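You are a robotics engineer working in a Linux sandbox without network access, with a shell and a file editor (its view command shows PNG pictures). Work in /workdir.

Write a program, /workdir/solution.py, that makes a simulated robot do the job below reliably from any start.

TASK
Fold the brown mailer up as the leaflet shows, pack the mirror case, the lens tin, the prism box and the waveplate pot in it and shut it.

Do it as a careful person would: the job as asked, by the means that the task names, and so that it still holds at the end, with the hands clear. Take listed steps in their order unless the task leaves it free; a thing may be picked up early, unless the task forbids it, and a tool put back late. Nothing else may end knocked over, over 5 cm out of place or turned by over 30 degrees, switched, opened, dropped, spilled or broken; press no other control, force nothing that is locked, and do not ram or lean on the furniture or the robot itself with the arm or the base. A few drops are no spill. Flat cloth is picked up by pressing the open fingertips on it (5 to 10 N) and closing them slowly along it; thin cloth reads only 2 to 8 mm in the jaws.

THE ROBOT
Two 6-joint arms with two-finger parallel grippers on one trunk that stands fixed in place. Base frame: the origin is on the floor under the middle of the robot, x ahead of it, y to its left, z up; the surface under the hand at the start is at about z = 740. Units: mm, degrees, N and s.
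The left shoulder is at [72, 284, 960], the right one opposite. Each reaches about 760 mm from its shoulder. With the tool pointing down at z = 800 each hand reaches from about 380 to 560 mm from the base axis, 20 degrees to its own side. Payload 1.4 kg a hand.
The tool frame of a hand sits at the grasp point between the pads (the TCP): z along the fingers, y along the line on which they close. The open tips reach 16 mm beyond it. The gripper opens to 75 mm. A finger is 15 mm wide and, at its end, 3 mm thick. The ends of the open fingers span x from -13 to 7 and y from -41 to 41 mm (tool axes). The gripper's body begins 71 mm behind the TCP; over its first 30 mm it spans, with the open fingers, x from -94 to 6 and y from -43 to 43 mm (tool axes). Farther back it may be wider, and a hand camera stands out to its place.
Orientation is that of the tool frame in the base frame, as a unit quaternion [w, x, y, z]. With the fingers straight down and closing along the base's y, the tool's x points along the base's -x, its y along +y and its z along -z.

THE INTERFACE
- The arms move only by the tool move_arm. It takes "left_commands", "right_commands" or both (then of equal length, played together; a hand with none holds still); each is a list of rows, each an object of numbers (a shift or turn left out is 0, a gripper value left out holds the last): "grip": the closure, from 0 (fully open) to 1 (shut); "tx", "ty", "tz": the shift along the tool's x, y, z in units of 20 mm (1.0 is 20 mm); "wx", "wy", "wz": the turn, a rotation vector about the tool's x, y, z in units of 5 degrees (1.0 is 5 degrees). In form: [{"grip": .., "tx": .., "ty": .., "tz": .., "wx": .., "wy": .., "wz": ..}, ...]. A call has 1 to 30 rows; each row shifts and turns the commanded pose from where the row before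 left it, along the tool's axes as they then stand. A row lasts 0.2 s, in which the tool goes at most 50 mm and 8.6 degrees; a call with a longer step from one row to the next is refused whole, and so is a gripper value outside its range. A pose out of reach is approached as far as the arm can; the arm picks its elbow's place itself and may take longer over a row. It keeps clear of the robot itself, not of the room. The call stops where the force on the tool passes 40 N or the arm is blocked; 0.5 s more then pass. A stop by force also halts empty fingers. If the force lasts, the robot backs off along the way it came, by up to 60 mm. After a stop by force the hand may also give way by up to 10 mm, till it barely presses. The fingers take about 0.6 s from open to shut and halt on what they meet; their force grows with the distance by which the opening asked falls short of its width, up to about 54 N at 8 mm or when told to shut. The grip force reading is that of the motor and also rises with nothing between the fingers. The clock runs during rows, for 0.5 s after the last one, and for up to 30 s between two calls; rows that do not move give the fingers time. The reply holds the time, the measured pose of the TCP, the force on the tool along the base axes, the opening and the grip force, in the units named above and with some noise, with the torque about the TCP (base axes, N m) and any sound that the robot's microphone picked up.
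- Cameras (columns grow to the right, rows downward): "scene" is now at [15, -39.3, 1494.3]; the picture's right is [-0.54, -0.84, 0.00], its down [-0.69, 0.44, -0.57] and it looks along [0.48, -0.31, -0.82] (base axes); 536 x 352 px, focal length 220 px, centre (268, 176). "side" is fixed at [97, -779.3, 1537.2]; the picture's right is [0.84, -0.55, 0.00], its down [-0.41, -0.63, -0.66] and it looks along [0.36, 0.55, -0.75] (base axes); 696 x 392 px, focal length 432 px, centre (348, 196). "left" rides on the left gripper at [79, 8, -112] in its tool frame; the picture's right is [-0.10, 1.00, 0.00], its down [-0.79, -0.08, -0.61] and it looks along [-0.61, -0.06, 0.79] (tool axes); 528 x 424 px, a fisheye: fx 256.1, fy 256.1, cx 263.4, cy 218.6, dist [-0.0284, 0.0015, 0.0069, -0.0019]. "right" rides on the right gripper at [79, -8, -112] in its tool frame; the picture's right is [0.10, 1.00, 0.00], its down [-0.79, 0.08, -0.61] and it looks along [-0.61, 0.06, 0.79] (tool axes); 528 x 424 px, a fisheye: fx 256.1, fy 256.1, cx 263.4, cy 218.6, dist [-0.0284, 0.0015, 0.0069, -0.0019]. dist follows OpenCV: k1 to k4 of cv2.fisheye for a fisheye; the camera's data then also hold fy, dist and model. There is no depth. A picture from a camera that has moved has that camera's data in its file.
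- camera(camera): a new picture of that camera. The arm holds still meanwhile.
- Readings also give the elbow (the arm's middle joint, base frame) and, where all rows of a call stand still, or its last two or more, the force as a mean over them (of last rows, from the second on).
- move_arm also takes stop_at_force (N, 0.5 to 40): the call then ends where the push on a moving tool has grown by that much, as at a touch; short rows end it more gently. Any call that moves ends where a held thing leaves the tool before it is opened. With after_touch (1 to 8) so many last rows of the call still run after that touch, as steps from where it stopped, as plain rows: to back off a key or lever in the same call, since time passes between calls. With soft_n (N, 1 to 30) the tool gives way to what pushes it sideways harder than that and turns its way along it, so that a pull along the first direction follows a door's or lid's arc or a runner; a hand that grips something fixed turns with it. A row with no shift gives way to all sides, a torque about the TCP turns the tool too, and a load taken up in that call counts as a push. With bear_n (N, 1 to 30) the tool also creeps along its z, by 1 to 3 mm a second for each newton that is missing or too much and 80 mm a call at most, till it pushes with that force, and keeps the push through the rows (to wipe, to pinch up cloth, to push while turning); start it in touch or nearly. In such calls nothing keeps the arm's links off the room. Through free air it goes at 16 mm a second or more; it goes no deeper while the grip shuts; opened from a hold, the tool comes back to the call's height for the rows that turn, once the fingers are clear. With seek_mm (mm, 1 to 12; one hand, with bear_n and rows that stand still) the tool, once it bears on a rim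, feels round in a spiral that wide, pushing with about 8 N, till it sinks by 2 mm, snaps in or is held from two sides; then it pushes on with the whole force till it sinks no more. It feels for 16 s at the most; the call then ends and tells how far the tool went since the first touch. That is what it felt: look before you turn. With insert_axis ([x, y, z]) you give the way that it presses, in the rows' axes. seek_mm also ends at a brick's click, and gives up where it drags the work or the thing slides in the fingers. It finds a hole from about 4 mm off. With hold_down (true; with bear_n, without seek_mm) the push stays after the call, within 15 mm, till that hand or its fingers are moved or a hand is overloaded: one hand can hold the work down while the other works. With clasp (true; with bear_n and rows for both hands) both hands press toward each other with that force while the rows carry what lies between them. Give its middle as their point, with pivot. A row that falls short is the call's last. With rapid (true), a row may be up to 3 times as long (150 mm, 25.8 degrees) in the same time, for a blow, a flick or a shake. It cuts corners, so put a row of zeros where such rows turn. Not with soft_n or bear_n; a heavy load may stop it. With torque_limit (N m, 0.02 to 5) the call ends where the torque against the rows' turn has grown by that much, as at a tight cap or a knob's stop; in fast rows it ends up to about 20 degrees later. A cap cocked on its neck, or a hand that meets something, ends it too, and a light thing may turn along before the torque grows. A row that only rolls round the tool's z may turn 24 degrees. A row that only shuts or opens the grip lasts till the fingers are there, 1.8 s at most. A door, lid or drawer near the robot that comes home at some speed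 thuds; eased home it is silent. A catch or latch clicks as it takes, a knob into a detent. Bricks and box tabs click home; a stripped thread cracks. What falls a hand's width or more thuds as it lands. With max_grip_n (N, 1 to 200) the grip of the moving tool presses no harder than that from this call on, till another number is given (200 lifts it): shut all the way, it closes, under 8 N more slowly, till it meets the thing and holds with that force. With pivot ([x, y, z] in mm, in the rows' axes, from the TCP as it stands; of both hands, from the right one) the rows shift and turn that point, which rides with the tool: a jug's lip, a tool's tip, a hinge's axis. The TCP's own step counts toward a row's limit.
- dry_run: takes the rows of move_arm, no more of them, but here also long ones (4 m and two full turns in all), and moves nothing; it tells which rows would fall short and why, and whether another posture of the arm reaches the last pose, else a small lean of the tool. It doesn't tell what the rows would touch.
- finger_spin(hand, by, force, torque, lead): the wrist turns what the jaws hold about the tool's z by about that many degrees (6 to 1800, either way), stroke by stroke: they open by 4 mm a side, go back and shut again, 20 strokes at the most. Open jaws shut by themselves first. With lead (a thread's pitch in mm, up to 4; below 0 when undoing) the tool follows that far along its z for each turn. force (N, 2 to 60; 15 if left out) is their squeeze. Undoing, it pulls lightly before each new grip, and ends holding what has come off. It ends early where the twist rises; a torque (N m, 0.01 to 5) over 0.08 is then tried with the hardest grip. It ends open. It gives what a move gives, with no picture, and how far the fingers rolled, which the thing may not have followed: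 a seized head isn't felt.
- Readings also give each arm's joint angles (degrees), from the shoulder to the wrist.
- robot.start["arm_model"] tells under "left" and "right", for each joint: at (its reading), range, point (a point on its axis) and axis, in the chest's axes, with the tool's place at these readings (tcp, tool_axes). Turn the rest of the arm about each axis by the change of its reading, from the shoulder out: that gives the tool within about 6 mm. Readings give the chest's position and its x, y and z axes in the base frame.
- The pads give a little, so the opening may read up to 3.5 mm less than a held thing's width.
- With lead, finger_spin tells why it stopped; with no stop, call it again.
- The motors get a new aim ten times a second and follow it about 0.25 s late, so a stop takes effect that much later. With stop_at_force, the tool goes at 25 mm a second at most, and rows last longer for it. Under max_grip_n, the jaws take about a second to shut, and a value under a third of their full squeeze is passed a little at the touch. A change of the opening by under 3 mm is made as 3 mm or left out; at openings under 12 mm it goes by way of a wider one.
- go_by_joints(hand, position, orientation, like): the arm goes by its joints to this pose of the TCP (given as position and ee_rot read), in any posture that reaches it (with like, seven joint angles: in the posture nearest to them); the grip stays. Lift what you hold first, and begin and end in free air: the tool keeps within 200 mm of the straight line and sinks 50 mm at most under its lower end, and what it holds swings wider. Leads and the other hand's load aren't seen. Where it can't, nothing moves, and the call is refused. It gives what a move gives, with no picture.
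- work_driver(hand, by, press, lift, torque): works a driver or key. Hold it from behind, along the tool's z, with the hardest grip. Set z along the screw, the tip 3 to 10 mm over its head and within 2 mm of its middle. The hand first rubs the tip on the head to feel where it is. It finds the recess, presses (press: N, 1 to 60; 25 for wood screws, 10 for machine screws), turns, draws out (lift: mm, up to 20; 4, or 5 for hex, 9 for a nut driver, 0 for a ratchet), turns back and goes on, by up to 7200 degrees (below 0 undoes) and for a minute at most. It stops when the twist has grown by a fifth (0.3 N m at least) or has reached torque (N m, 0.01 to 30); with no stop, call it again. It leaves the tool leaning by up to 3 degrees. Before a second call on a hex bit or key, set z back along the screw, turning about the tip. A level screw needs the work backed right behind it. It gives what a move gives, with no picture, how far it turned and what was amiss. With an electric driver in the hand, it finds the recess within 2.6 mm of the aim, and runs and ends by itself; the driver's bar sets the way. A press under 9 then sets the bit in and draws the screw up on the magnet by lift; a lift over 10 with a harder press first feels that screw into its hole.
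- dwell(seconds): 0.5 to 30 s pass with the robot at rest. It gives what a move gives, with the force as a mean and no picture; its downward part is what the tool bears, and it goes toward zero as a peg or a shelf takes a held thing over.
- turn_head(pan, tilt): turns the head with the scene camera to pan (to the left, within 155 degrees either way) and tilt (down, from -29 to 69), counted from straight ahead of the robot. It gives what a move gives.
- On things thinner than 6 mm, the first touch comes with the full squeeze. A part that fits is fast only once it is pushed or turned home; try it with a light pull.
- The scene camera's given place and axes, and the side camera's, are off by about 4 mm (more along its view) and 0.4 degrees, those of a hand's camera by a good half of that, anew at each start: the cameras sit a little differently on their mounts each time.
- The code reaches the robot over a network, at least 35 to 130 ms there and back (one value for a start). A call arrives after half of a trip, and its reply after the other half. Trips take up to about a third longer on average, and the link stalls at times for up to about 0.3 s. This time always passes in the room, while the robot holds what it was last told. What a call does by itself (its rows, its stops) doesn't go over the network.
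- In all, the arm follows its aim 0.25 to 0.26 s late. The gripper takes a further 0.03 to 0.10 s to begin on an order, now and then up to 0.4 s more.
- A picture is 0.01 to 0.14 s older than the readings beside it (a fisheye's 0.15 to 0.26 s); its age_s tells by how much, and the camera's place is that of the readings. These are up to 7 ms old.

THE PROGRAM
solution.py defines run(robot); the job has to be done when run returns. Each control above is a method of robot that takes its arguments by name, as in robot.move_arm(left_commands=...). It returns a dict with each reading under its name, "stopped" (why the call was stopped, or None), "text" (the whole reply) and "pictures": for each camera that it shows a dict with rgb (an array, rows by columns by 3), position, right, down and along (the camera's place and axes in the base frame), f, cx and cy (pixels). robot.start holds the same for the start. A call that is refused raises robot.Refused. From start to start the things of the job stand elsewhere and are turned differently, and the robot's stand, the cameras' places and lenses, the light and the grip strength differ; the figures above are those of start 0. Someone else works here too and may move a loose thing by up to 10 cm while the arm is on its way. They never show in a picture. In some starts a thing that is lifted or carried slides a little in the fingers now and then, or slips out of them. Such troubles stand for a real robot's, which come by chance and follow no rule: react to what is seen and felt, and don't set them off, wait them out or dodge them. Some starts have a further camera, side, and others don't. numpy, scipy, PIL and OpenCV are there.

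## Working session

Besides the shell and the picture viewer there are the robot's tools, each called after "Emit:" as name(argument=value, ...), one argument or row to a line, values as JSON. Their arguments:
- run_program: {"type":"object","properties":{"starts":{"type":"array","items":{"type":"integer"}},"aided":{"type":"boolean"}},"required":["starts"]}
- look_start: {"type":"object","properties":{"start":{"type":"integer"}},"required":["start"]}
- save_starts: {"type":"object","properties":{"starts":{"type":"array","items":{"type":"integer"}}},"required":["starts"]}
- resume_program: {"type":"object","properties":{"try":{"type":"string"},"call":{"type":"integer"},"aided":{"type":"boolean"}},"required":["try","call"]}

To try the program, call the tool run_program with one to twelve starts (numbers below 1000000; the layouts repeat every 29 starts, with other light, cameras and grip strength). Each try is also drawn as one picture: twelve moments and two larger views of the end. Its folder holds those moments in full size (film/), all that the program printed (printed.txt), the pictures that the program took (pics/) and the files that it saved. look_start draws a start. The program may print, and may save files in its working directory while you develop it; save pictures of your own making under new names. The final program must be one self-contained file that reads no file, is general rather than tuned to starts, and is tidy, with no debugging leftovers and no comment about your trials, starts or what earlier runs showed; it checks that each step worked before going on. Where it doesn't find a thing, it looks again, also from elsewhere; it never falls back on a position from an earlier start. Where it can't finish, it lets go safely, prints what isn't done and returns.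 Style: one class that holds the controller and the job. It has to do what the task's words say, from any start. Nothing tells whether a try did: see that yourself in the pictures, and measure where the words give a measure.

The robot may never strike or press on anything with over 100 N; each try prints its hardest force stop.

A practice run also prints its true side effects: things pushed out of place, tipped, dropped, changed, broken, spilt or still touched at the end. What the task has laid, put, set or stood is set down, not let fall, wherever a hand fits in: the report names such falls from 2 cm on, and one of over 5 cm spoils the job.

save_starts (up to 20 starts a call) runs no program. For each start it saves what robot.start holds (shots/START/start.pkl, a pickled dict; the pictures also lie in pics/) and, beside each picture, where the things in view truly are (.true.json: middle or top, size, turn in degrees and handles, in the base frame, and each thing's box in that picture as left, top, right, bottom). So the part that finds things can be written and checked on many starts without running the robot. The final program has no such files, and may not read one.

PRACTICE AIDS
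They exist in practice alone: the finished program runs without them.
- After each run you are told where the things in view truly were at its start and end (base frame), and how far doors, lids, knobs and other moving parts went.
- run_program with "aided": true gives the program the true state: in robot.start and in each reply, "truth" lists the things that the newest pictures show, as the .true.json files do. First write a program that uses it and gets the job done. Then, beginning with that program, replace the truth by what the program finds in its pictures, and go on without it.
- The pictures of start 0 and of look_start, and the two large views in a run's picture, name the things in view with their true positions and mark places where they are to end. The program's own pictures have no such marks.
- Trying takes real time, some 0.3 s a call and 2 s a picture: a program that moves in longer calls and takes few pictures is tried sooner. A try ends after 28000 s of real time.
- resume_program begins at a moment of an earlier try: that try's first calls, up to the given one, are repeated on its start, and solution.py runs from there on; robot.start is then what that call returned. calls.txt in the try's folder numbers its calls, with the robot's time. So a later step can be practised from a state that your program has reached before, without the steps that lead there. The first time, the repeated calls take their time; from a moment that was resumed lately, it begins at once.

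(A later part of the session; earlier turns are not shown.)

```bash
cd /workdir && ls . src dev tmp && cat mk.sh && wc -l src/*.py dev/devx.py && cat src/a_head.py
```

```text
.:
__pycache__
dev
mk.sh
old
pics
runs
shots
solution.py
src
start0
state
tmp

dev:
base.py
box.py
ctl.py
devx.py
e1.py
e10.py
e11.py
e12.py
e13.py
e14.py
e15.py
e16.py
e17.py
e18.py
e19.py
e2.py
e20.py
e21.py
e22.py
e23.py
e24.py
e25.py
e26.py
e27.py
e28.py
e29.py
e3.py
e30.py
e31.py
e4.py
e5.py
e6.py
e7.py
e8.py
e9.py
fit0.py
full.py
kin.py

src:
a_head.py
b_arm.py
c_fold.py
d_see.py
e_things.py
f_job.py

tmp:
a.png
an1.py
an2.py
an3.py
an4.py
b.png
cal.pkl
col.py
dry.py
lay.py
lib.py
loc.py
opt.py
t.py
v.py
#!/bin/bash
cd /workdir; cat src/[a-y]_*.py dev/devx.py "$@" > solution.py; python3 -m py_compile solution.py; date
  282 src/a_head.py
  324 src/b_arm.py
  305 src/c_fold.py
  150 src/d_see.py
  201 src/e_things.py
  204 src/f_job.py
   67 dev/devx.py
 1533 total
"""Folds a roll-end mailer from its flat blank, packs four things in it and shuts it.

Units are mm, degrees and N. The mailer frame has its origin on the table under the middle
of the mailer's floor, +Y toward the lid, +X to the right of that and +Z up.
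"""
import re
from types import SimpleNamespace

import cv2
import numpy as np
from scipy.ndimage import gaussian_filter1d
from scipy.optimize import least_squares
from scipy.spatial.transform import Rotation

HANDS = ('left', 'right')
SIDE = {'left': -1, 'right': 1}
OTHER = {'left': 'right', 'right': 'left'}
TABLE = 740.0
CARD = 3.0
TIP = 16.0
WORLD = np.eye(4)
PLATE = (165, 0, 890)     # just ahead of the front edge of the plate that the arms stand on
MAP_LOW, MAP_SIZE, MAP_STEP = np.array([100., -800.]), (800, 1600), 4.     # the map of the table

JOINTS = [0, 1, 3, 4, 5, 6]                                  # the readings that are real joints
PLAY = np.array([.18, .6, .35, .38, .3, .33])                # how far friction leaves each joint behind
STIFFNESS = np.array([72., 72., 72., 9., 9., 9.]) * 1000     # N mm per radian
FLEX = .11                                                   # what the links add to the motors' give
# Errors of an arm's readings: joint zeros, tilt of its foot, sag of two joints, seat of its camera.
ERROR_MEAN = np.r_[np.zeros(8), .15, .6, np.zeros(6)]
ERROR_SPREAD = np.r_[[4.] * 6, .7, .7, .15, .2, 2.5, 2.5, 3., .3, .3, .3]

# The mailer's panels: the panel each hangs on, a point of the crease, the crease's axis and the corners.
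PANELS = {
    'floor': (None, None, None, [(-108.2, -66.4), (108.2, -66.4), (108.2, 66.4), (-108.2, 66.4)]),
    'front wall': ('floor', (0, -66.4), (-1, 0), [(-104.8, -129), (104.8, -129), (104.8, -66.4), (-104.8, -66.4)]),
    'back wall': ('floor', (0, 66.4), (1, 0), [(-104.8, 66.4), (104.8, 66.4), (104.8, 129), (-104.8, 129)]),
    'lid': ('back wall', (0, 129), (1, 0), [(-96.6, 129), (96.6, 129), (96.6, 258.6), (-96.6, 258.6)]),
    'tuck flap': ('lid', (0, 258.6), (1, 0), [(-92.3, 258.6), (92.3, 258.6), (91.8, 302), (87, 311), (77, 315.6),
                                              (-77, 315.6), (-87, 311), (-91.8, 302)]),
}
SIDE_PANELS = {
    'front ear': ('front wall', [(104.8, -69.5), (104.8, -127.2), (142, -124.8), (167, -111.3), (167, -69.5)]),
    'back ear': ('back wall', [(104.8, 69.5), (104.8, 127.2), (142, 124.8), (167, 111.3), (167, 69.5)]),
    'outer wall': ('floor', [(108.2, -68), (108.2, 68), (171.2, 68), (171.2, -68)]),
    'wall top': ('outer wall', [(171.2, -63.6), (171.2, 63.6), (178, 63.6), (178, -63.6)]),
    'inner wall': ('wall top', [(178, -63.4), (178, 63.4), (238.8, 60.7), (238.8, -60.7)]),
    'wing': ('lid', [(96.6, 131), (96.6, 252.5), (150.7, 233.5), (150.7, 186.7), (134.8, 158.5), (117, 139.3)]),
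}
PANELS.update({f'{hand} {name}': (parent if parent in PANELS else f'{hand} {parent}', (side * corners[0][0], 0),
                                  (0, -side), np.multiply(corners, (side, 1)))
               for hand, side in SIDE.items() for name, (parent, corners) in SIDE_PANELS.items()})
MIDDLE = (0, 60, 0)       # the middle of the flat blank
# The lies [x, y, yaw] at which the mailer is worked on: sideways, by the hand at its front, and with the lid at the back.
SIDEWAYS = {'right': np.array([395., -40., -12.]), 'left': np.array([395., 40., 192.])}
UPRIGHT = np.array([380., 0., -90.])
# Views of the flat blank for the left hand: x, y, z, heading, lean ahead and lean outward.
FIRST_VIEWS = [(310, 150, 884, 0, 10, 0), (330, 100, 834, -75, 0, 0), (310, 120, 810, -20, -15, 0), (400, 120, 840, -30, 0, 25)]
SECOND_VIEWS = [(330, 60, 830, -75, 0, 0), (370, 170, 820, -15, -5, 40), (400, 20, 860, -90, 0, 25), (300, 40, 830, 0, -15, 0)]

# The things: length, width, whether round, colour against the table's, and the size of the white label.
THINGS = {
    'prism box': (58, 40, False, (1.05, .3, .25), (48, 31)),
    'waveplate pot': (42, 42, True, (1.45, 1.45, 1.45), (28, 28)),
    'mirror case': (52, 52, False, (.3, .55, 1.1), (41, 41)),
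    'lens tin': (48, 48, True, (1.05, 1.05, 1.15), (33, 33)),
}
HEIGHT = 18.
# Where each thing is lowered into the mailer (X, Y), to which Y it is then eased, and the hand's pitch.
SLOTS = {
    'prism box': (-27, 24, 31, 30),
    'waveplate pot': (27, 28, 34, 30),
    'mirror case': (40, -28, -21, 15),
    'lens tin': (-42, -32, -25, 15),
}

# Cut edges of the right half of the flat blank, anticlockwise.
OUTLINE = [
    [(11, -129), (104, -129)],
    [(106, -127.2), (142, -124.8), (167, -111.3), (167, -73)],
    [(180, -63.4), (238.8, -60.7), (238.8, -48)],
    [(238.8, -22), (238.8, 22)],
    [(238.8, 48), (238.8, 60.7), (180, 63.4)],
    [(167, 73), (167, 111.3), (142, 124.8), (115, 126.7)],
    [(117, 139.3), (134.8, 158.5), (150.7, 186.7), (150.7, 233.5), (98, 252)],
    [(92.3, 262), (91.8, 300)],
    [(77, 315.6), (0, 315.6)],
]


def pose(place=(0, 0, 0), axes=np.eye(3)):
    matrix = np.eye(4)
    matrix[:3, :3], matrix[:3, 3] = axes, place
    return matrix


def turn(x=0., y=0., z=0.):
    """The rotation matrix of a rotation vector in degrees."""
    return cv2.Rodrigues(np.radians(np.array([x, y, z], float)))[0]


def turn_of(axes):
    """The rotation vector, in degrees, of a rotation matrix."""
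    return np.degrees(Rotation.from_matrix(axes[:3, :3]).as_rotvec())


def shift(values):
    """The pose of three shifts and a rotation vector."""
    return pose(values[:3], turn(*values[3:]))


def flat(x, y, yaw):
    """The frame of something that lies on the table."""
    return pose((x, y, TABLE), turn(z=yaw))


def yaw_of(frame):
    return np.degrees(np.arctan2(frame[1, 0], frame[0, 0]))


def wrap(angle, period=360):
    return (angle + period / 2) % period - period / 2


def inverse(frame):
    return pose(-frame[:3, :3].T @ frame[:3, 3], frame[:3, :3].T)


def apply(frame, points):
    return np.asarray(points, float) @ frame[:3, :3].T + frame[:3, 3]


def unit(vector):
    vector = np.asarray(vector, float)
    return vector / (np.linalg.norm(vector, axis=-1, keepdims=True) + 1e-12)


def polar(angle):
    return np.array([np.cos(np.radians(angle)), np.sin(np.radians(angle))])


def lean(heading, x=0., y=0.):
    """Tool axes: fingers down, the gripper's body toward the heading, then leant toward x and y."""
    return turn(-y, x) @ turn(z=heading) @ np.diag([-1., 1., -1.])


def aim(point, axes, force=(0, 0, 0), width=None, finger=0.):
    """A waypoint: a fingertip at a point, pushing with a force. finger is the tip's y on the tool."""
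    place = np.asarray(point, float) - axes @ (0, finger, TIP)
    return SimpleNamespace(pose=pose(place, axes), force=np.asarray(force, float), width=width)


def blend(first, second, share):
    """The waypoint part of the way from one waypoint to another."""
    a, b = first.pose, second.pose
    axes = a[:3, :3] @ turn(*share * turn_of(inverse(a) @ b))
    tips = apply(a, (0, 0, TIP)) * (1 - share) + apply(b, (0, 0, TIP)) * share
    return aim(tips, axes, first.force * (1 - share) + second.force * share,
               first.width * (1 - share) + second.width * share)


def swept(hinge, axis, angle, radius, behind=0.):
    """A point on a panel that has turned up about a hinge, or behind it, and the panel's normal there.

    axis is the level direction in which the panel points at an angle of zero.
    """
    (cos, sin), axis, up = polar(angle), np.asarray(axis, float), np.array([0, 0, 1.])
    along, normal = cos * axis + sin * up, cos * up - sin * axis
    return hinge + radius * along - behind * normal, normal, along


def camera_pose(picture):
    axes = np.array([picture['right'], picture['down'], picture['along']]).T
    return pose(picture['position'], Rotation.from_matrix(axes).as_matrix())


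def project(picture, camera, points):
    """The pixels of points, which are given in the same frame as the camera's pose."""
    seen = (points - camera[:3, 3]) @ camera[:3, :3]
    if picture.get('model') == 'fisheye':
        radius = np.hypot(seen[..., 0], seen[..., 1]) + 1e-9
        angle = np.arctan2(radius, seen[..., 2])
        bent = angle * np.polyval([*picture['dist'][::-1], 1], angle ** 2)
        scale = np.where(angle < 1.4, bent / radius, 1e3)
    else:
        scale = 1 / np.maximum(seen[..., 2], 1e-3)
    focal = (picture['f'], picture.get('fy', picture['f']))
    return seen[..., :2] * scale[..., None] * focal + (picture['cx'], picture['cy'])


def rays(picture, camera, pixels):
    """The directions in which a camera sees these pixels."""
    focal = (picture['f'], picture.get('fy', picture['f']))
    plane = (np.asarray(pixels, float) - (picture['cx'], picture['cy'])) / focal
    depth = np.ones(plane.shape[:-1])
    if picture.get('model') == 'fisheye':
        angle = bent = np.linalg.norm(plane, axis=-1) + 1e-9
        for _ in range(5):
            angle = bent / np.polyval([*picture['dist'][::-1], 1], angle ** 2)
        depth = bent / np.tan(angle)
    return unit(np.concatenate([plane, depth[..., None]], -1)) @ camera[:3, :3].T


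def on_level(picture, camera, pixels, height):
    """Where the rays of these pixels meet a level plane."""
    directions = rays(picture, camera, pixels)
    return camera[:3, 3] + directions * (height - camera[2, 3]) / np.minimum(directions[..., 2:], -1e-3)


def top_view(picture, camera, low, size, step, level=TABLE):
    """The picture laid onto a level plane, in square pixels from a low corner on: columns along x, rows along y."""
    x, y = np.meshgrid(*[start + step * np.arange(int(length / step)) for start, length in zip(low, size)])
    pixels = project(picture, camera, np.stack([x, y, np.full(x.shape, level)], -1))
    image = cv2.remap(picture['rgb'].astype(np.float32), np.clip(pixels, -9, 9999).astype(np.float32), None, cv2.INTER_CUBIC)
    return np.maximum(image, 0) + 4


def cast(camera, points, level=TABLE):
    """Where a camera sees these points against a level plane."""
    eye = camera[:3, 3]
    return eye[:2] + (points[..., :2] - eye[:2]) * (eye[2] - level) / (eye[2] - points[..., 2:])


def fill(image, corners, value=1):
    """Paints the convex hull of corners given in pixels."""
    cv2.fillConvexPoly(image, cv2.convexHull(np.round(np.multiply(corners, 16)).astype(np.int32)), value, shift=4)


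def blur(image, sigma):
    return cv2.GaussianBlur(image.astype(np.float32), (0, 0), sigma)


def grow(mask, radius):
    return cv2.distanceTransform((~mask).astype(np.uint8), cv2.DIST_L2, 5) <= radius


def footprint(name, place=(0, 0, 0), margin=0.):
    """Points round a thing that lies at a place [x, y, yaw]."""
    length, width, is_round = THINGS[name][:3]
    if is_round:
        points = (length / 2 + margin) * polar(np.arange(0, 360, 15)).T
    else:
        points = np.array([(1, 1), (-1, 1), (-1, -1), (1, -1)]) * (length / 2 + margin, width / 2 + margin)
    return points @ turn(z=place[2])[:2, :2].T + place[:2]


def thing_template(name, yaw, drift, step):
    """How a thing looks in a top view at the level of its top, as logarithms. Its foot lies off by drift."""
    colour, label = THINGS[name][3:]
    size = int(80 / step) | 1
    image = np.ones((size * 4, size * 4, 3), np.float32)
    top = footprint(name, (0, 0, yaw))
    label = np.array([(1, 1), (-1, 1), (-1, -1), (1, -1)]) * label / 2 @ turn(z=yaw)[:2, :2].T
    for corners, paint in ((np.r_[top, top + drift], np.minimum(colour, 1.15) * .62), (top, colour),
                           (label, [1.45] * 3), (label * .7, [1.15] * 3)):
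        fill(image, corners * 4 / step + size * 2 - .5, np.array(paint, float).tolist())
    return np.log(blur(cv2.resize(image, (size, size), interpolation=cv2.INTER_AREA), 1))


def panel_corners(angles):
    """The corners of both faces of each panel, in the mailer frame, with the creases at these angles."""
    frames, corners = {None: WORLD}, {}
    for name, (parent, crease, axis, outline) in PANELS.items():
        frames[name] = frames[parent]
        if angles.get(name):
            axes, point = turn(*np.multiply(axis, angles[name])), np.array([*crease, CARD / 2])
            frames[name] = frames[parent] @ pose(point - axes @ point, axes)
        corners[name] = apply(frames[name], [(x, y, z) for x, y in outline for z in (0, CARD)])
    return corners


def outline_points(step=4):
    """Points on the top of the flat blank's cut edges, and the edges' outward normals."""
    points, normals = [], []
    for line in OUTLINE:
        for a, b in zip(np.array(line[:-1], float), np.array(line[1:], float)):
            length, along = np.linalg.norm(b - a), unit(b - a)
            for distance in np.linspace(3, length - 3, int((length - 6) / step) + 1):
                points.append([*(a + distance * along), CARD])
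                normals.append([along[1], -along[0], 0])
    return [np.r_[half, np.multiply(half, (-1, 1, 1))] for half in (points, normals)]
```

```bash
cd /workdir && cat src/b_arm.py
```

```text
class MailerPacker:
    """Drives the two arms and does the job. A step that cannot be done raises a RuntimeError."""

    def __init__(self, robot):
        self.robot = robot
        self.now = robot.start
        self.arms = {hand: self.new_arm(hand) for hand in HANDS}
        self.mailer = WORLD       # the mailer frame in the base frame
        self.angles = {}          # how far the mailer's creases are folded
        self.eye_error = np.zeros(6)   # how the scene camera sits off its given pose
        self.side = 1             # -1 while waypoints are mirrored, for the mailer's other side
        self.views = []           # where the hand cameras stood over the flat blank
        self.lies = []            # the places [x, y, yaw] at which the flat blank has lain
        self.things = {}          # the places [x, y, yaw] of the things that are not packed yet
        self.packed = {}          # those of the packed things, in the mailer frame
        self.clutter = []         # spots that look like card but are not the mailer
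        self.carrying = False
        self.heard = ''
        for hand in HANDS:
            self.resync(hand)

    # ------------------------------------------------------------------ arms

    def new_arm(self, hand):
        model = self.now['arm_model'][hand]
        chest = pose(self.now['chest position'], np.array(self.now['chest axes']).T)
        axes = unit(np.array(model['axis'])[JOINTS] @ chest[:3, :3].T)
        cross = np.cross(np.eye(3), axes[:, None])
        tool = pose(model['tcp'], Rotation.from_matrix(np.array(model['tool_axes']).T).as_matrix())
        return SimpleNamespace(zero=np.array(model['at'])[JOINTS], limits=np.array(model['range'])[JOINTS],
                               points=apply(chest, np.array(model['point'])[JOINTS]), axes=axes,
                               cross=cross, tool=chest @ tool, errors=ERROR_MEAN.copy(), width=75.)

    def chain(self, hand, joints):
        """The tool's pose as the robot reads it at these joints, and the joints' points and axes."""
        arm = self.arms[hand]
        angles = np.radians(joints - arm.zero)[:, None, None]
        turns = np.eye(3) + np.sin(angles) * arm.cross + (1 - np.cos(angles)) * (arm.cross @ arm.cross)
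        axes, place, points, directions = np.eye(3), np.zeros(3), np.zeros((6, 3)), np.zeros((6, 3))
        for i in range(6):
            points[i], directions[i] = axes @ arm.points[i] + place, axes @ arm.axes[i]
            axes = axes @ turns[i]
            place = points[i] - axes @ arm.points[i]
        return pose(place, axes) @ arm.tool, points, directions

    def true_chain(self, hand, joints, errors=None):
        """The same for the true tool, which the errors of the readings put elsewhere."""
        arm = self.arms[hand]
        errors = arm.errors if errors is None else errors
        tool, points, directions = self.chain(hand, joints + errors[:6])
        lever = apply(tool, (-30, 0, -150)) - points[2:4]
        weight = .015 * (lever[:, 1] * directions[2:4, 0] - lever[:, 0] * directions[2:4, 1])
        sag = np.r_[0, 0, -errors[8:10] * weight, 0, 0]
        tool, points, directions = self.chain(hand, joints + errors[:6] + sag)
        tilt = turn(*errors[6:8])
        foot = pose(arm.points[0] - tilt @ arm.points[0], tilt)
        return foot @ tool, apply(foot, points), directions @ tilt.T

    def solve(self, hand, target, joints, chain=None):
        """The joints nearest to a pose of the tool, and by how much the fingertips miss it."""
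        low, high = (self.arms[hand].limits + (1.5, -1.5)).T
        low[2] = 28
        chain = chain or self.true_chain
        for _ in range(30):
            tool, points, directions = chain(hand, joints)
            tip = apply(tool, (0, 0, TIP))
            miss = np.r_[apply(target, (0, 0, TIP)) - tip, turn_of(target[:3, :3] @ tool[:3, :3].T) / 2]
            slopes = np.r_[np.radians(np.cross(directions, tip - points).T), directions.T / 2]
            free = np.ones(6)
            for _ in range(2):
                usable = slopes * free
                step = np.linalg.solve(usable.T @ usable + .002 * np.eye(6), usable.T @ miss)
                free *= ~((joints <= low) & (step < 0) | (joints >= high) & (step > 0))
            if np.abs(step).max() < .01:
                break
            joints = np.clip(joints + step * min(1, 15 / np.abs(step).max()), low, high)
        return joints, np.linalg.norm(miss)

    def posture(self, hand, target):
        """Solves for a pose of the tool from the arm's usual posture, wherever the arm is now."""
        away = apply(target, (-44, 0, -190))[:2] - self.arms[hand].points[0][:2]
        bearing = np.degrees(np.arctan2(away[1], away[0]))
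        pitch = np.degrees(np.arctan2(target[:2, 2] @ unit(away), -target[2, 2]))
        rest = turn(z=-bearing) @ turn(*pitch * polar(bearing + 90)) @ target[:3, :3]
        roll = np.clip(np.degrees(np.arctan2(rest[1, 0], -rest[0, 0])), -115, 115)
        return self.solve(hand, target, np.array([SIDE[hand] * bearing, 25, 95, 55, 90, SIDE[hand] * roll]))

    def read_tool(self, hand):
        w, x, y, z = self.now[hand + '_ee_rot']
        return pose(self.now[hand + '_position'], Rotation.from_quat([x, y, z, w]).as_matrix())

    def read_joints(self, hand):
        joints = np.array(self.now[hand + '_joint angles'])[JOINTS]
        return self.solve(hand, self.read_tool(hand), joints, self.chain)[0]

    def tool(self, hand):
        """The true pose of the tool in the base frame."""
        joints = self.read_joints(hand)
        strain = self.solve(hand, self.arms[hand].command, joints, self.chain)[0] - joints
        return self.true_chain(hand, joints - FLEX * strain)[0]

    def tip(self, hand):
        """The point between the fingertips in the mailer frame."""
        return apply(inverse(self.work()) @ self.tool(hand), (0, 0, TIP))

    def work(self):
        """The mailer frame, mirrored to the side that is being worked on."""
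        return self.mailer @ np.diag([self.side, 1., 1., 1.])

    def resync(self, hand):
        """Takes where the arm has got to as its command, as the robot does after a stop."""
        arm = self.arms[hand]
        arm.command, arm.joints = self.read_tool(hand), self.read_joints(hand)
        arm.force, arm.slack = np.zeros(3), np.zeros(6)

    def call(self, name, **arguments):
        reply = getattr(self.robot, name)(**arguments)
        if 'left_position' in reply:
            self.now = reply
        self.heard += ' '.join(re.findall(r'heard: (.*)', reply['text']))
        return reply

    def move(self, paths, frame=None, mm=35., degrees=6., still=0, swing=False, **options):
        """Takes hands through their waypoints together, by so many mm and degrees a row at most.

        Waypoints are in the mailer frame unless another is given. The fingertips go in straight
        lines, or with swing the joints do. Tells whether nothing stopped the move.
        """
        frame = self.work() if frame is None else frame
        mirror = np.diag([1., np.sign(np.linalg.det(frame)), 1., 1.])
        count = max(map(len, paths.values()))
        routes = {}
        for hand, path in paths.items():
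            arm = self.arms[hand]
            route = [SimpleNamespace(pose=self.true_chain(hand, arm.joints)[0], force=arm.force, width=arm.width)]
            for point in path + path[-1:] * (count - len(path)):
                route.append(SimpleNamespace(pose=frame @ point.pose @ mirror, force=frame[:3, :3] @ point.force,
                                             width=route[-1].width if point.width is None else point.width))
            routes[hand] = route
        steps = {hand: [] for hand in paths}
        joints = {hand: self.arms[hand].joints for hand in paths}
        for leg in range(count):
            legs = {hand: route[leg:leg + 2] for hand, route in routes.items()}
            ends = {hand: self.posture(hand, b.pose)[0] for hand, (a, b) in legs.items() if swing}
            sizes = [max(np.linalg.norm(b.pose[:3, 3] - a.pose[:3, 3]) / mm, np.linalg.norm(b.force - a.force) / 3,
                         np.linalg.norm(turn_of(inverse(a.pose) @ b.pose)) / degrees) for a, b in legs.values()]
            sizes += [np.abs(ends[hand] - joints[hand]).max() / degrees for hand in ends]
            rows = max(1, int(np.ceil(max(sizes) - 1e-3)))
            for hand, (a, b) in legs.items():
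                first = joints[hand]
                for share in np.arange(1, rows + 1) / rows:
                    step = blend(a, b, share)
                    if swing:
                        joints[hand] = first + share * (ends[hand] - first)
                    if not swing or share == 1:
                        joints[hand], miss = self.solve(hand, step.pose, joints[hand])
                        if miss > 6:
                            raise RuntimeError(f'the {hand} hand cannot reach {step.pose[:3, 3].round()}')
                    steps[hand].append((joints[hand], step.force, step.width))
        commands = {hand: [self.command(hand, *step) for step in route + route[-1:] * still]
                    for hand, route in steps.items()}
        return self.send(commands, **options)

    def command(self, hand, joints, force, width):
        """The pose to ask for, so that the soft arm reaches these joints and pushes with this force."""
        arm = self.arms[hand]
        before = arm.command
        tool, points, directions = self.chain(hand, joints)
        torques = (np.cross(apply(tool, (0, 0, TIP)) - points, force) * directions).sum(1)
        arm.slack = np.clip(arm.slack + (joints - arm.joints) / .05, -1, 1)
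        asked = joints + arm.slack * PLAY + np.degrees(torques / STIFFNESS)
        arm.command = self.chain(hand, np.clip(asked, *(arm.limits + (.3, -.3)).T))[0]
        arm.joints, arm.force, arm.width = joints, force, width
        return before, arm.command, width

    def send(self, commands, **options):
        """Plays commands in as many rows and calls as they take. Tells whether nothing stopped them."""
        commands = {hand: list(route) for hand, route in commands.items()}
        while commands[next(iter(commands))]:
            rows, owners = {hand: [] for hand in commands}, []
            for index, together in enumerate(zip(*commands.values())):
                changes = [inverse(before) @ after for before, after, _ in together]
                parts = int(max(max(np.linalg.norm(change[:3, 3]) / 48, np.linalg.norm(turn_of(change)) / 8.3)
                                for change in changes)) + 1
                if len(owners) + parts > 30:
                    break
                owners += [index] * parts
                for hand, change, (_, _, width) in zip(commands, changes, together):
                    spin = turn_of(change) / parts
                    for part in range(parts):
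                        values = np.r_[turn(*-part * spin) @ change[:3, 3] / parts / 20, spin / 5,
                                       np.clip(1 - width / 75, 0, 1)]
                        rows[hand].append(dict(zip(('tx', 'ty', 'tz', 'wx', 'wy', 'wz', 'grip'), values.tolist())))
            reply = self.call('move_arm', **options, **{hand + '_commands': part for hand, part in rows.items()})
            lost = re.search(r'row (\d+).*left the tool', reply['stopped'] or '')
            if (reply['stopped'] and (self.carrying or not lost)) or any('out of reach' in key for key in reply):
                for hand in HANDS:
                    self.resync(hand)
                return False
            done = owners[min(int(lost[1]), len(owners)) - 1] if lost else owners[-1] + 1
            for hand, route in commands.items():
                del route[:done]
                if lost:
                    route[0] = (self.read_tool(hand), *route[0][1:])
            if lost and len(commands) == 1:
                idle = OTHER[hand]
                self.send({idle: [(self.read_tool(idle), self.arms[idle].command, self.arms[idle].width)]})
        return True

    def guide(self, paths, axes, frame=None, **pace):
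        """Goes through waypoints one by one, and makes up along these axes for what the soft arms are off at each."""
        frame = self.work() if frame is None else frame
        offsets = {hand: np.zeros(3) for hand in paths}
        for points in zip(*paths.values()):
            for _ in range(2):
                self.move({hand: [SimpleNamespace(pose=pose(offsets[hand]) @ point.pose, force=point.force, width=point.width)]
                           for hand, point in zip(paths, points)}, frame, **pace)
                misses = [(apply(point.pose, (0, 0, TIP)) - apply(inverse(frame) @ self.tool(hand), (0, 0, TIP))) * axes
                          for hand, point in zip(paths, points)]
                for hand, miss in zip(paths, misses):
                    offsets[hand] = np.clip(offsets[hand] + .7 * miss, -12, 12)
                if np.abs(misses).max() < 4:
                    break
            self.note('guide %s' % offsets[hand].round(), *paths)

    def reaches(self, hand, waypoint, frame=WORLD):
        """Whether a hand gets to a waypoint with ease, and keeps clear of the robot there."""
        target = frame @ waypoint.pose
        joints, miss = self.posture(hand, target)
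        low, high = self.arms[hand].limits.T
        wrist, camera = apply(target, [(-44, 0, -250), (98, 0, -116)])
        return (miss < .5 and (joints > low + 5).all() and (joints < high - 5).all() and joints[2] > 33
                and np.hypot(*(wrist - self.arms[hand].points[0])[:2]) > 190 and camera[0] > PLATE[0])

    def facing(self, hand, point):
        """The direction and the distance of a point from an arm's foot."""
        away = (np.asarray(point)[..., :2] - self.arms[hand].points[0][:2]).T
        return np.degrees(np.arctan2(away[1], away[0])).T, np.hypot(*away).T

    def home(self, *hands):
        """Takes hands that are in free air out to their sides, clear of the scene camera's view."""
        self.move({hand: [aim((240, -SIDE[hand] * 470, 970), lean(-SIDE[hand] * 30), width=75)]
                   for hand in hands or HANDS}, WORLD, swing=True)

    # ------------------------------------------------------------------ the flat blank

    def look(self, hand):
        """A picture from a hand's camera, with the camera's true pose in the base frame."""
        picture = self.call('camera', camera=hand)['pictures'][hand]
        picture['mount'] = inverse(self.read_tool(hand)) @ camera_pose(picture)
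        picture['joints'] = self.read_joints(hand)
        return picture, self.tool(hand) @ picture['mount'] @ shift(self.arms[hand].errors[10:])

    @staticmethod
    def card_edges(picture, camera, points, normals, reach):
        """Searches across the expected cut edges for the step from brown card to the table."""
        image = cv2.GaussianBlur(picture['rgb'].astype(np.float32), (0, 0), .6)
        pixels = project(picture, camera, points)
        along = unit(project(picture, camera, points + np.cross((0, 0, .5), normals)) - pixels)
        across = along[:, ::-1] * (1, -1)
        across *= np.sign((across * (project(picture, camera, points + normals / 2) - pixels)).sum(1))[:, None]
        offsets = np.arange(-reach - 6, reach + 6.1, .5)
        line = pixels[:, None] + across[:, None] * offsets[:, None]
        profile = np.mean([cv2.remap(image, (line + side * along[:, None]).astype(np.float32), None,
                                     cv2.INTER_LINEAR) for side in (-1, 0, 1)], 0)
        smooth = gaussian_filter1d(profile, 1.5, axis=1) + 5
        inside, outside = smooth[:, 4:-20], smooth[:, 20:-4]
        warmth = outside[..., 0] / outside[..., 2]
        likely = ((inside[..., 0] / inside[..., 2] > 1.22 * warmth) & (inside[..., 0] > 45)
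                  & (outside.mean(-1) > .55 * inside.mean(-1)))
        fall = -gaussian_filter1d(profile, 1.5, axis=1, order=1)[:, 12:-12]
        fall = (fall[..., 0] - .7 * np.median(warmth[likely] if likely.any() else 1) * fall[..., 2]) / inside[..., 0]
        each = np.arange(len(points))
        best = np.clip(np.where(likely, fall, 0).argmax(1), 1, fall.shape[1] - 2)
        before, peak, after = (fall[each, best + i] for i in (-1, 0, 1))
        found = likely[each, best] & (peak > .02) & (peak > before) & (peak > after)
        distance = offsets[12:-12][best] + .25 * (before - after) / np.minimum(before - 2 * peak + after, -1e-9)
        return found, (pixels + across * distance[:, None])[found], across[found]

    def fit_blank(self, picture, camera, reaches=(25, 18, 10, 6, 4, 3, 3)):
        """Refines a camera's pose in the mailer frame on the flat blank's outline; counts the points that fit."""
        points, normals = outline_points()
        for reach in reaches:
            found, edges, across = self.card_edges(picture, camera, points, normals, reach)
            for _ in range(5):
                misses = [((project(picture, camera @ shift(change), points[found]) - edges) * across).sum(1)
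                          for change in np.r_[np.zeros((1, 6)), .01 * np.eye(6)]]
                slopes = (np.array(misses[1:]) - misses[0]) / .01
                weighted = slopes / (1 + (misses[0] / max(.5, reach / 6)) ** 2)
                damping = np.diag([.01] * 3 + [.1] * 3)
                camera = camera @ shift(-np.linalg.solve(weighted @ slopes.T + damping, weighted @ misses[0]))
        return camera, int((np.abs(misses[0]) < .5).sum())

    def fit_arms(self):
        """Finds the arms' errors and the blank's places that explain all views of the blank."""
        guesses = np.ravel(self.lies)

        def misses(values):
            errors, lies = dict(zip(HANDS, values[:32].reshape(2, 16))), values[32:].reshape(-1, 3)
            result = [(errors[hand] - ERROR_MEAN) / ERROR_SPREAD for hand in HANDS]
            result.append(((lies - guesses.reshape(-1, 3)) / (8, 8, .7)).ravel())
            for hand, lie, picture, camera in self.views:
                seen = flat(*lies[lie]) @ camera @ inverse(picture['mount'] @ shift(errors[hand][10:]))
                change = inverse(seen) @ self.true_chain(hand, picture['joints'], errors[hand])[0]
                result.append(np.r_[change[:3, 3] / .6, turn_of(change) / .12])
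            return np.concatenate(result)

        start = np.r_[self.arms['left'].errors, self.arms['right'].errors, guesses]
        fit = least_squares(misses, start, loss='soft_l1', f_scale=2.5, max_nfev=25, ftol=1e-4)
        for hand, errors in zip(HANDS, fit.x[:32].reshape(2, 16)):
            self.arms[hand].errors = errors
        self.mailer = flat(*fit.x[-3:])
        return fit

    def view_blank(self, hand):
        """Takes a view of the flat blank with a hand's camera and learns from it."""
        picture, camera = self.look(hand)
        camera, count = self.fit_blank(picture, inverse(self.mailer) @ camera)
        if count < 90:
            return False
        self.views.append((hand, len(self.lies) - 1, picture, camera))
        self.fit_arms()
        return True
```

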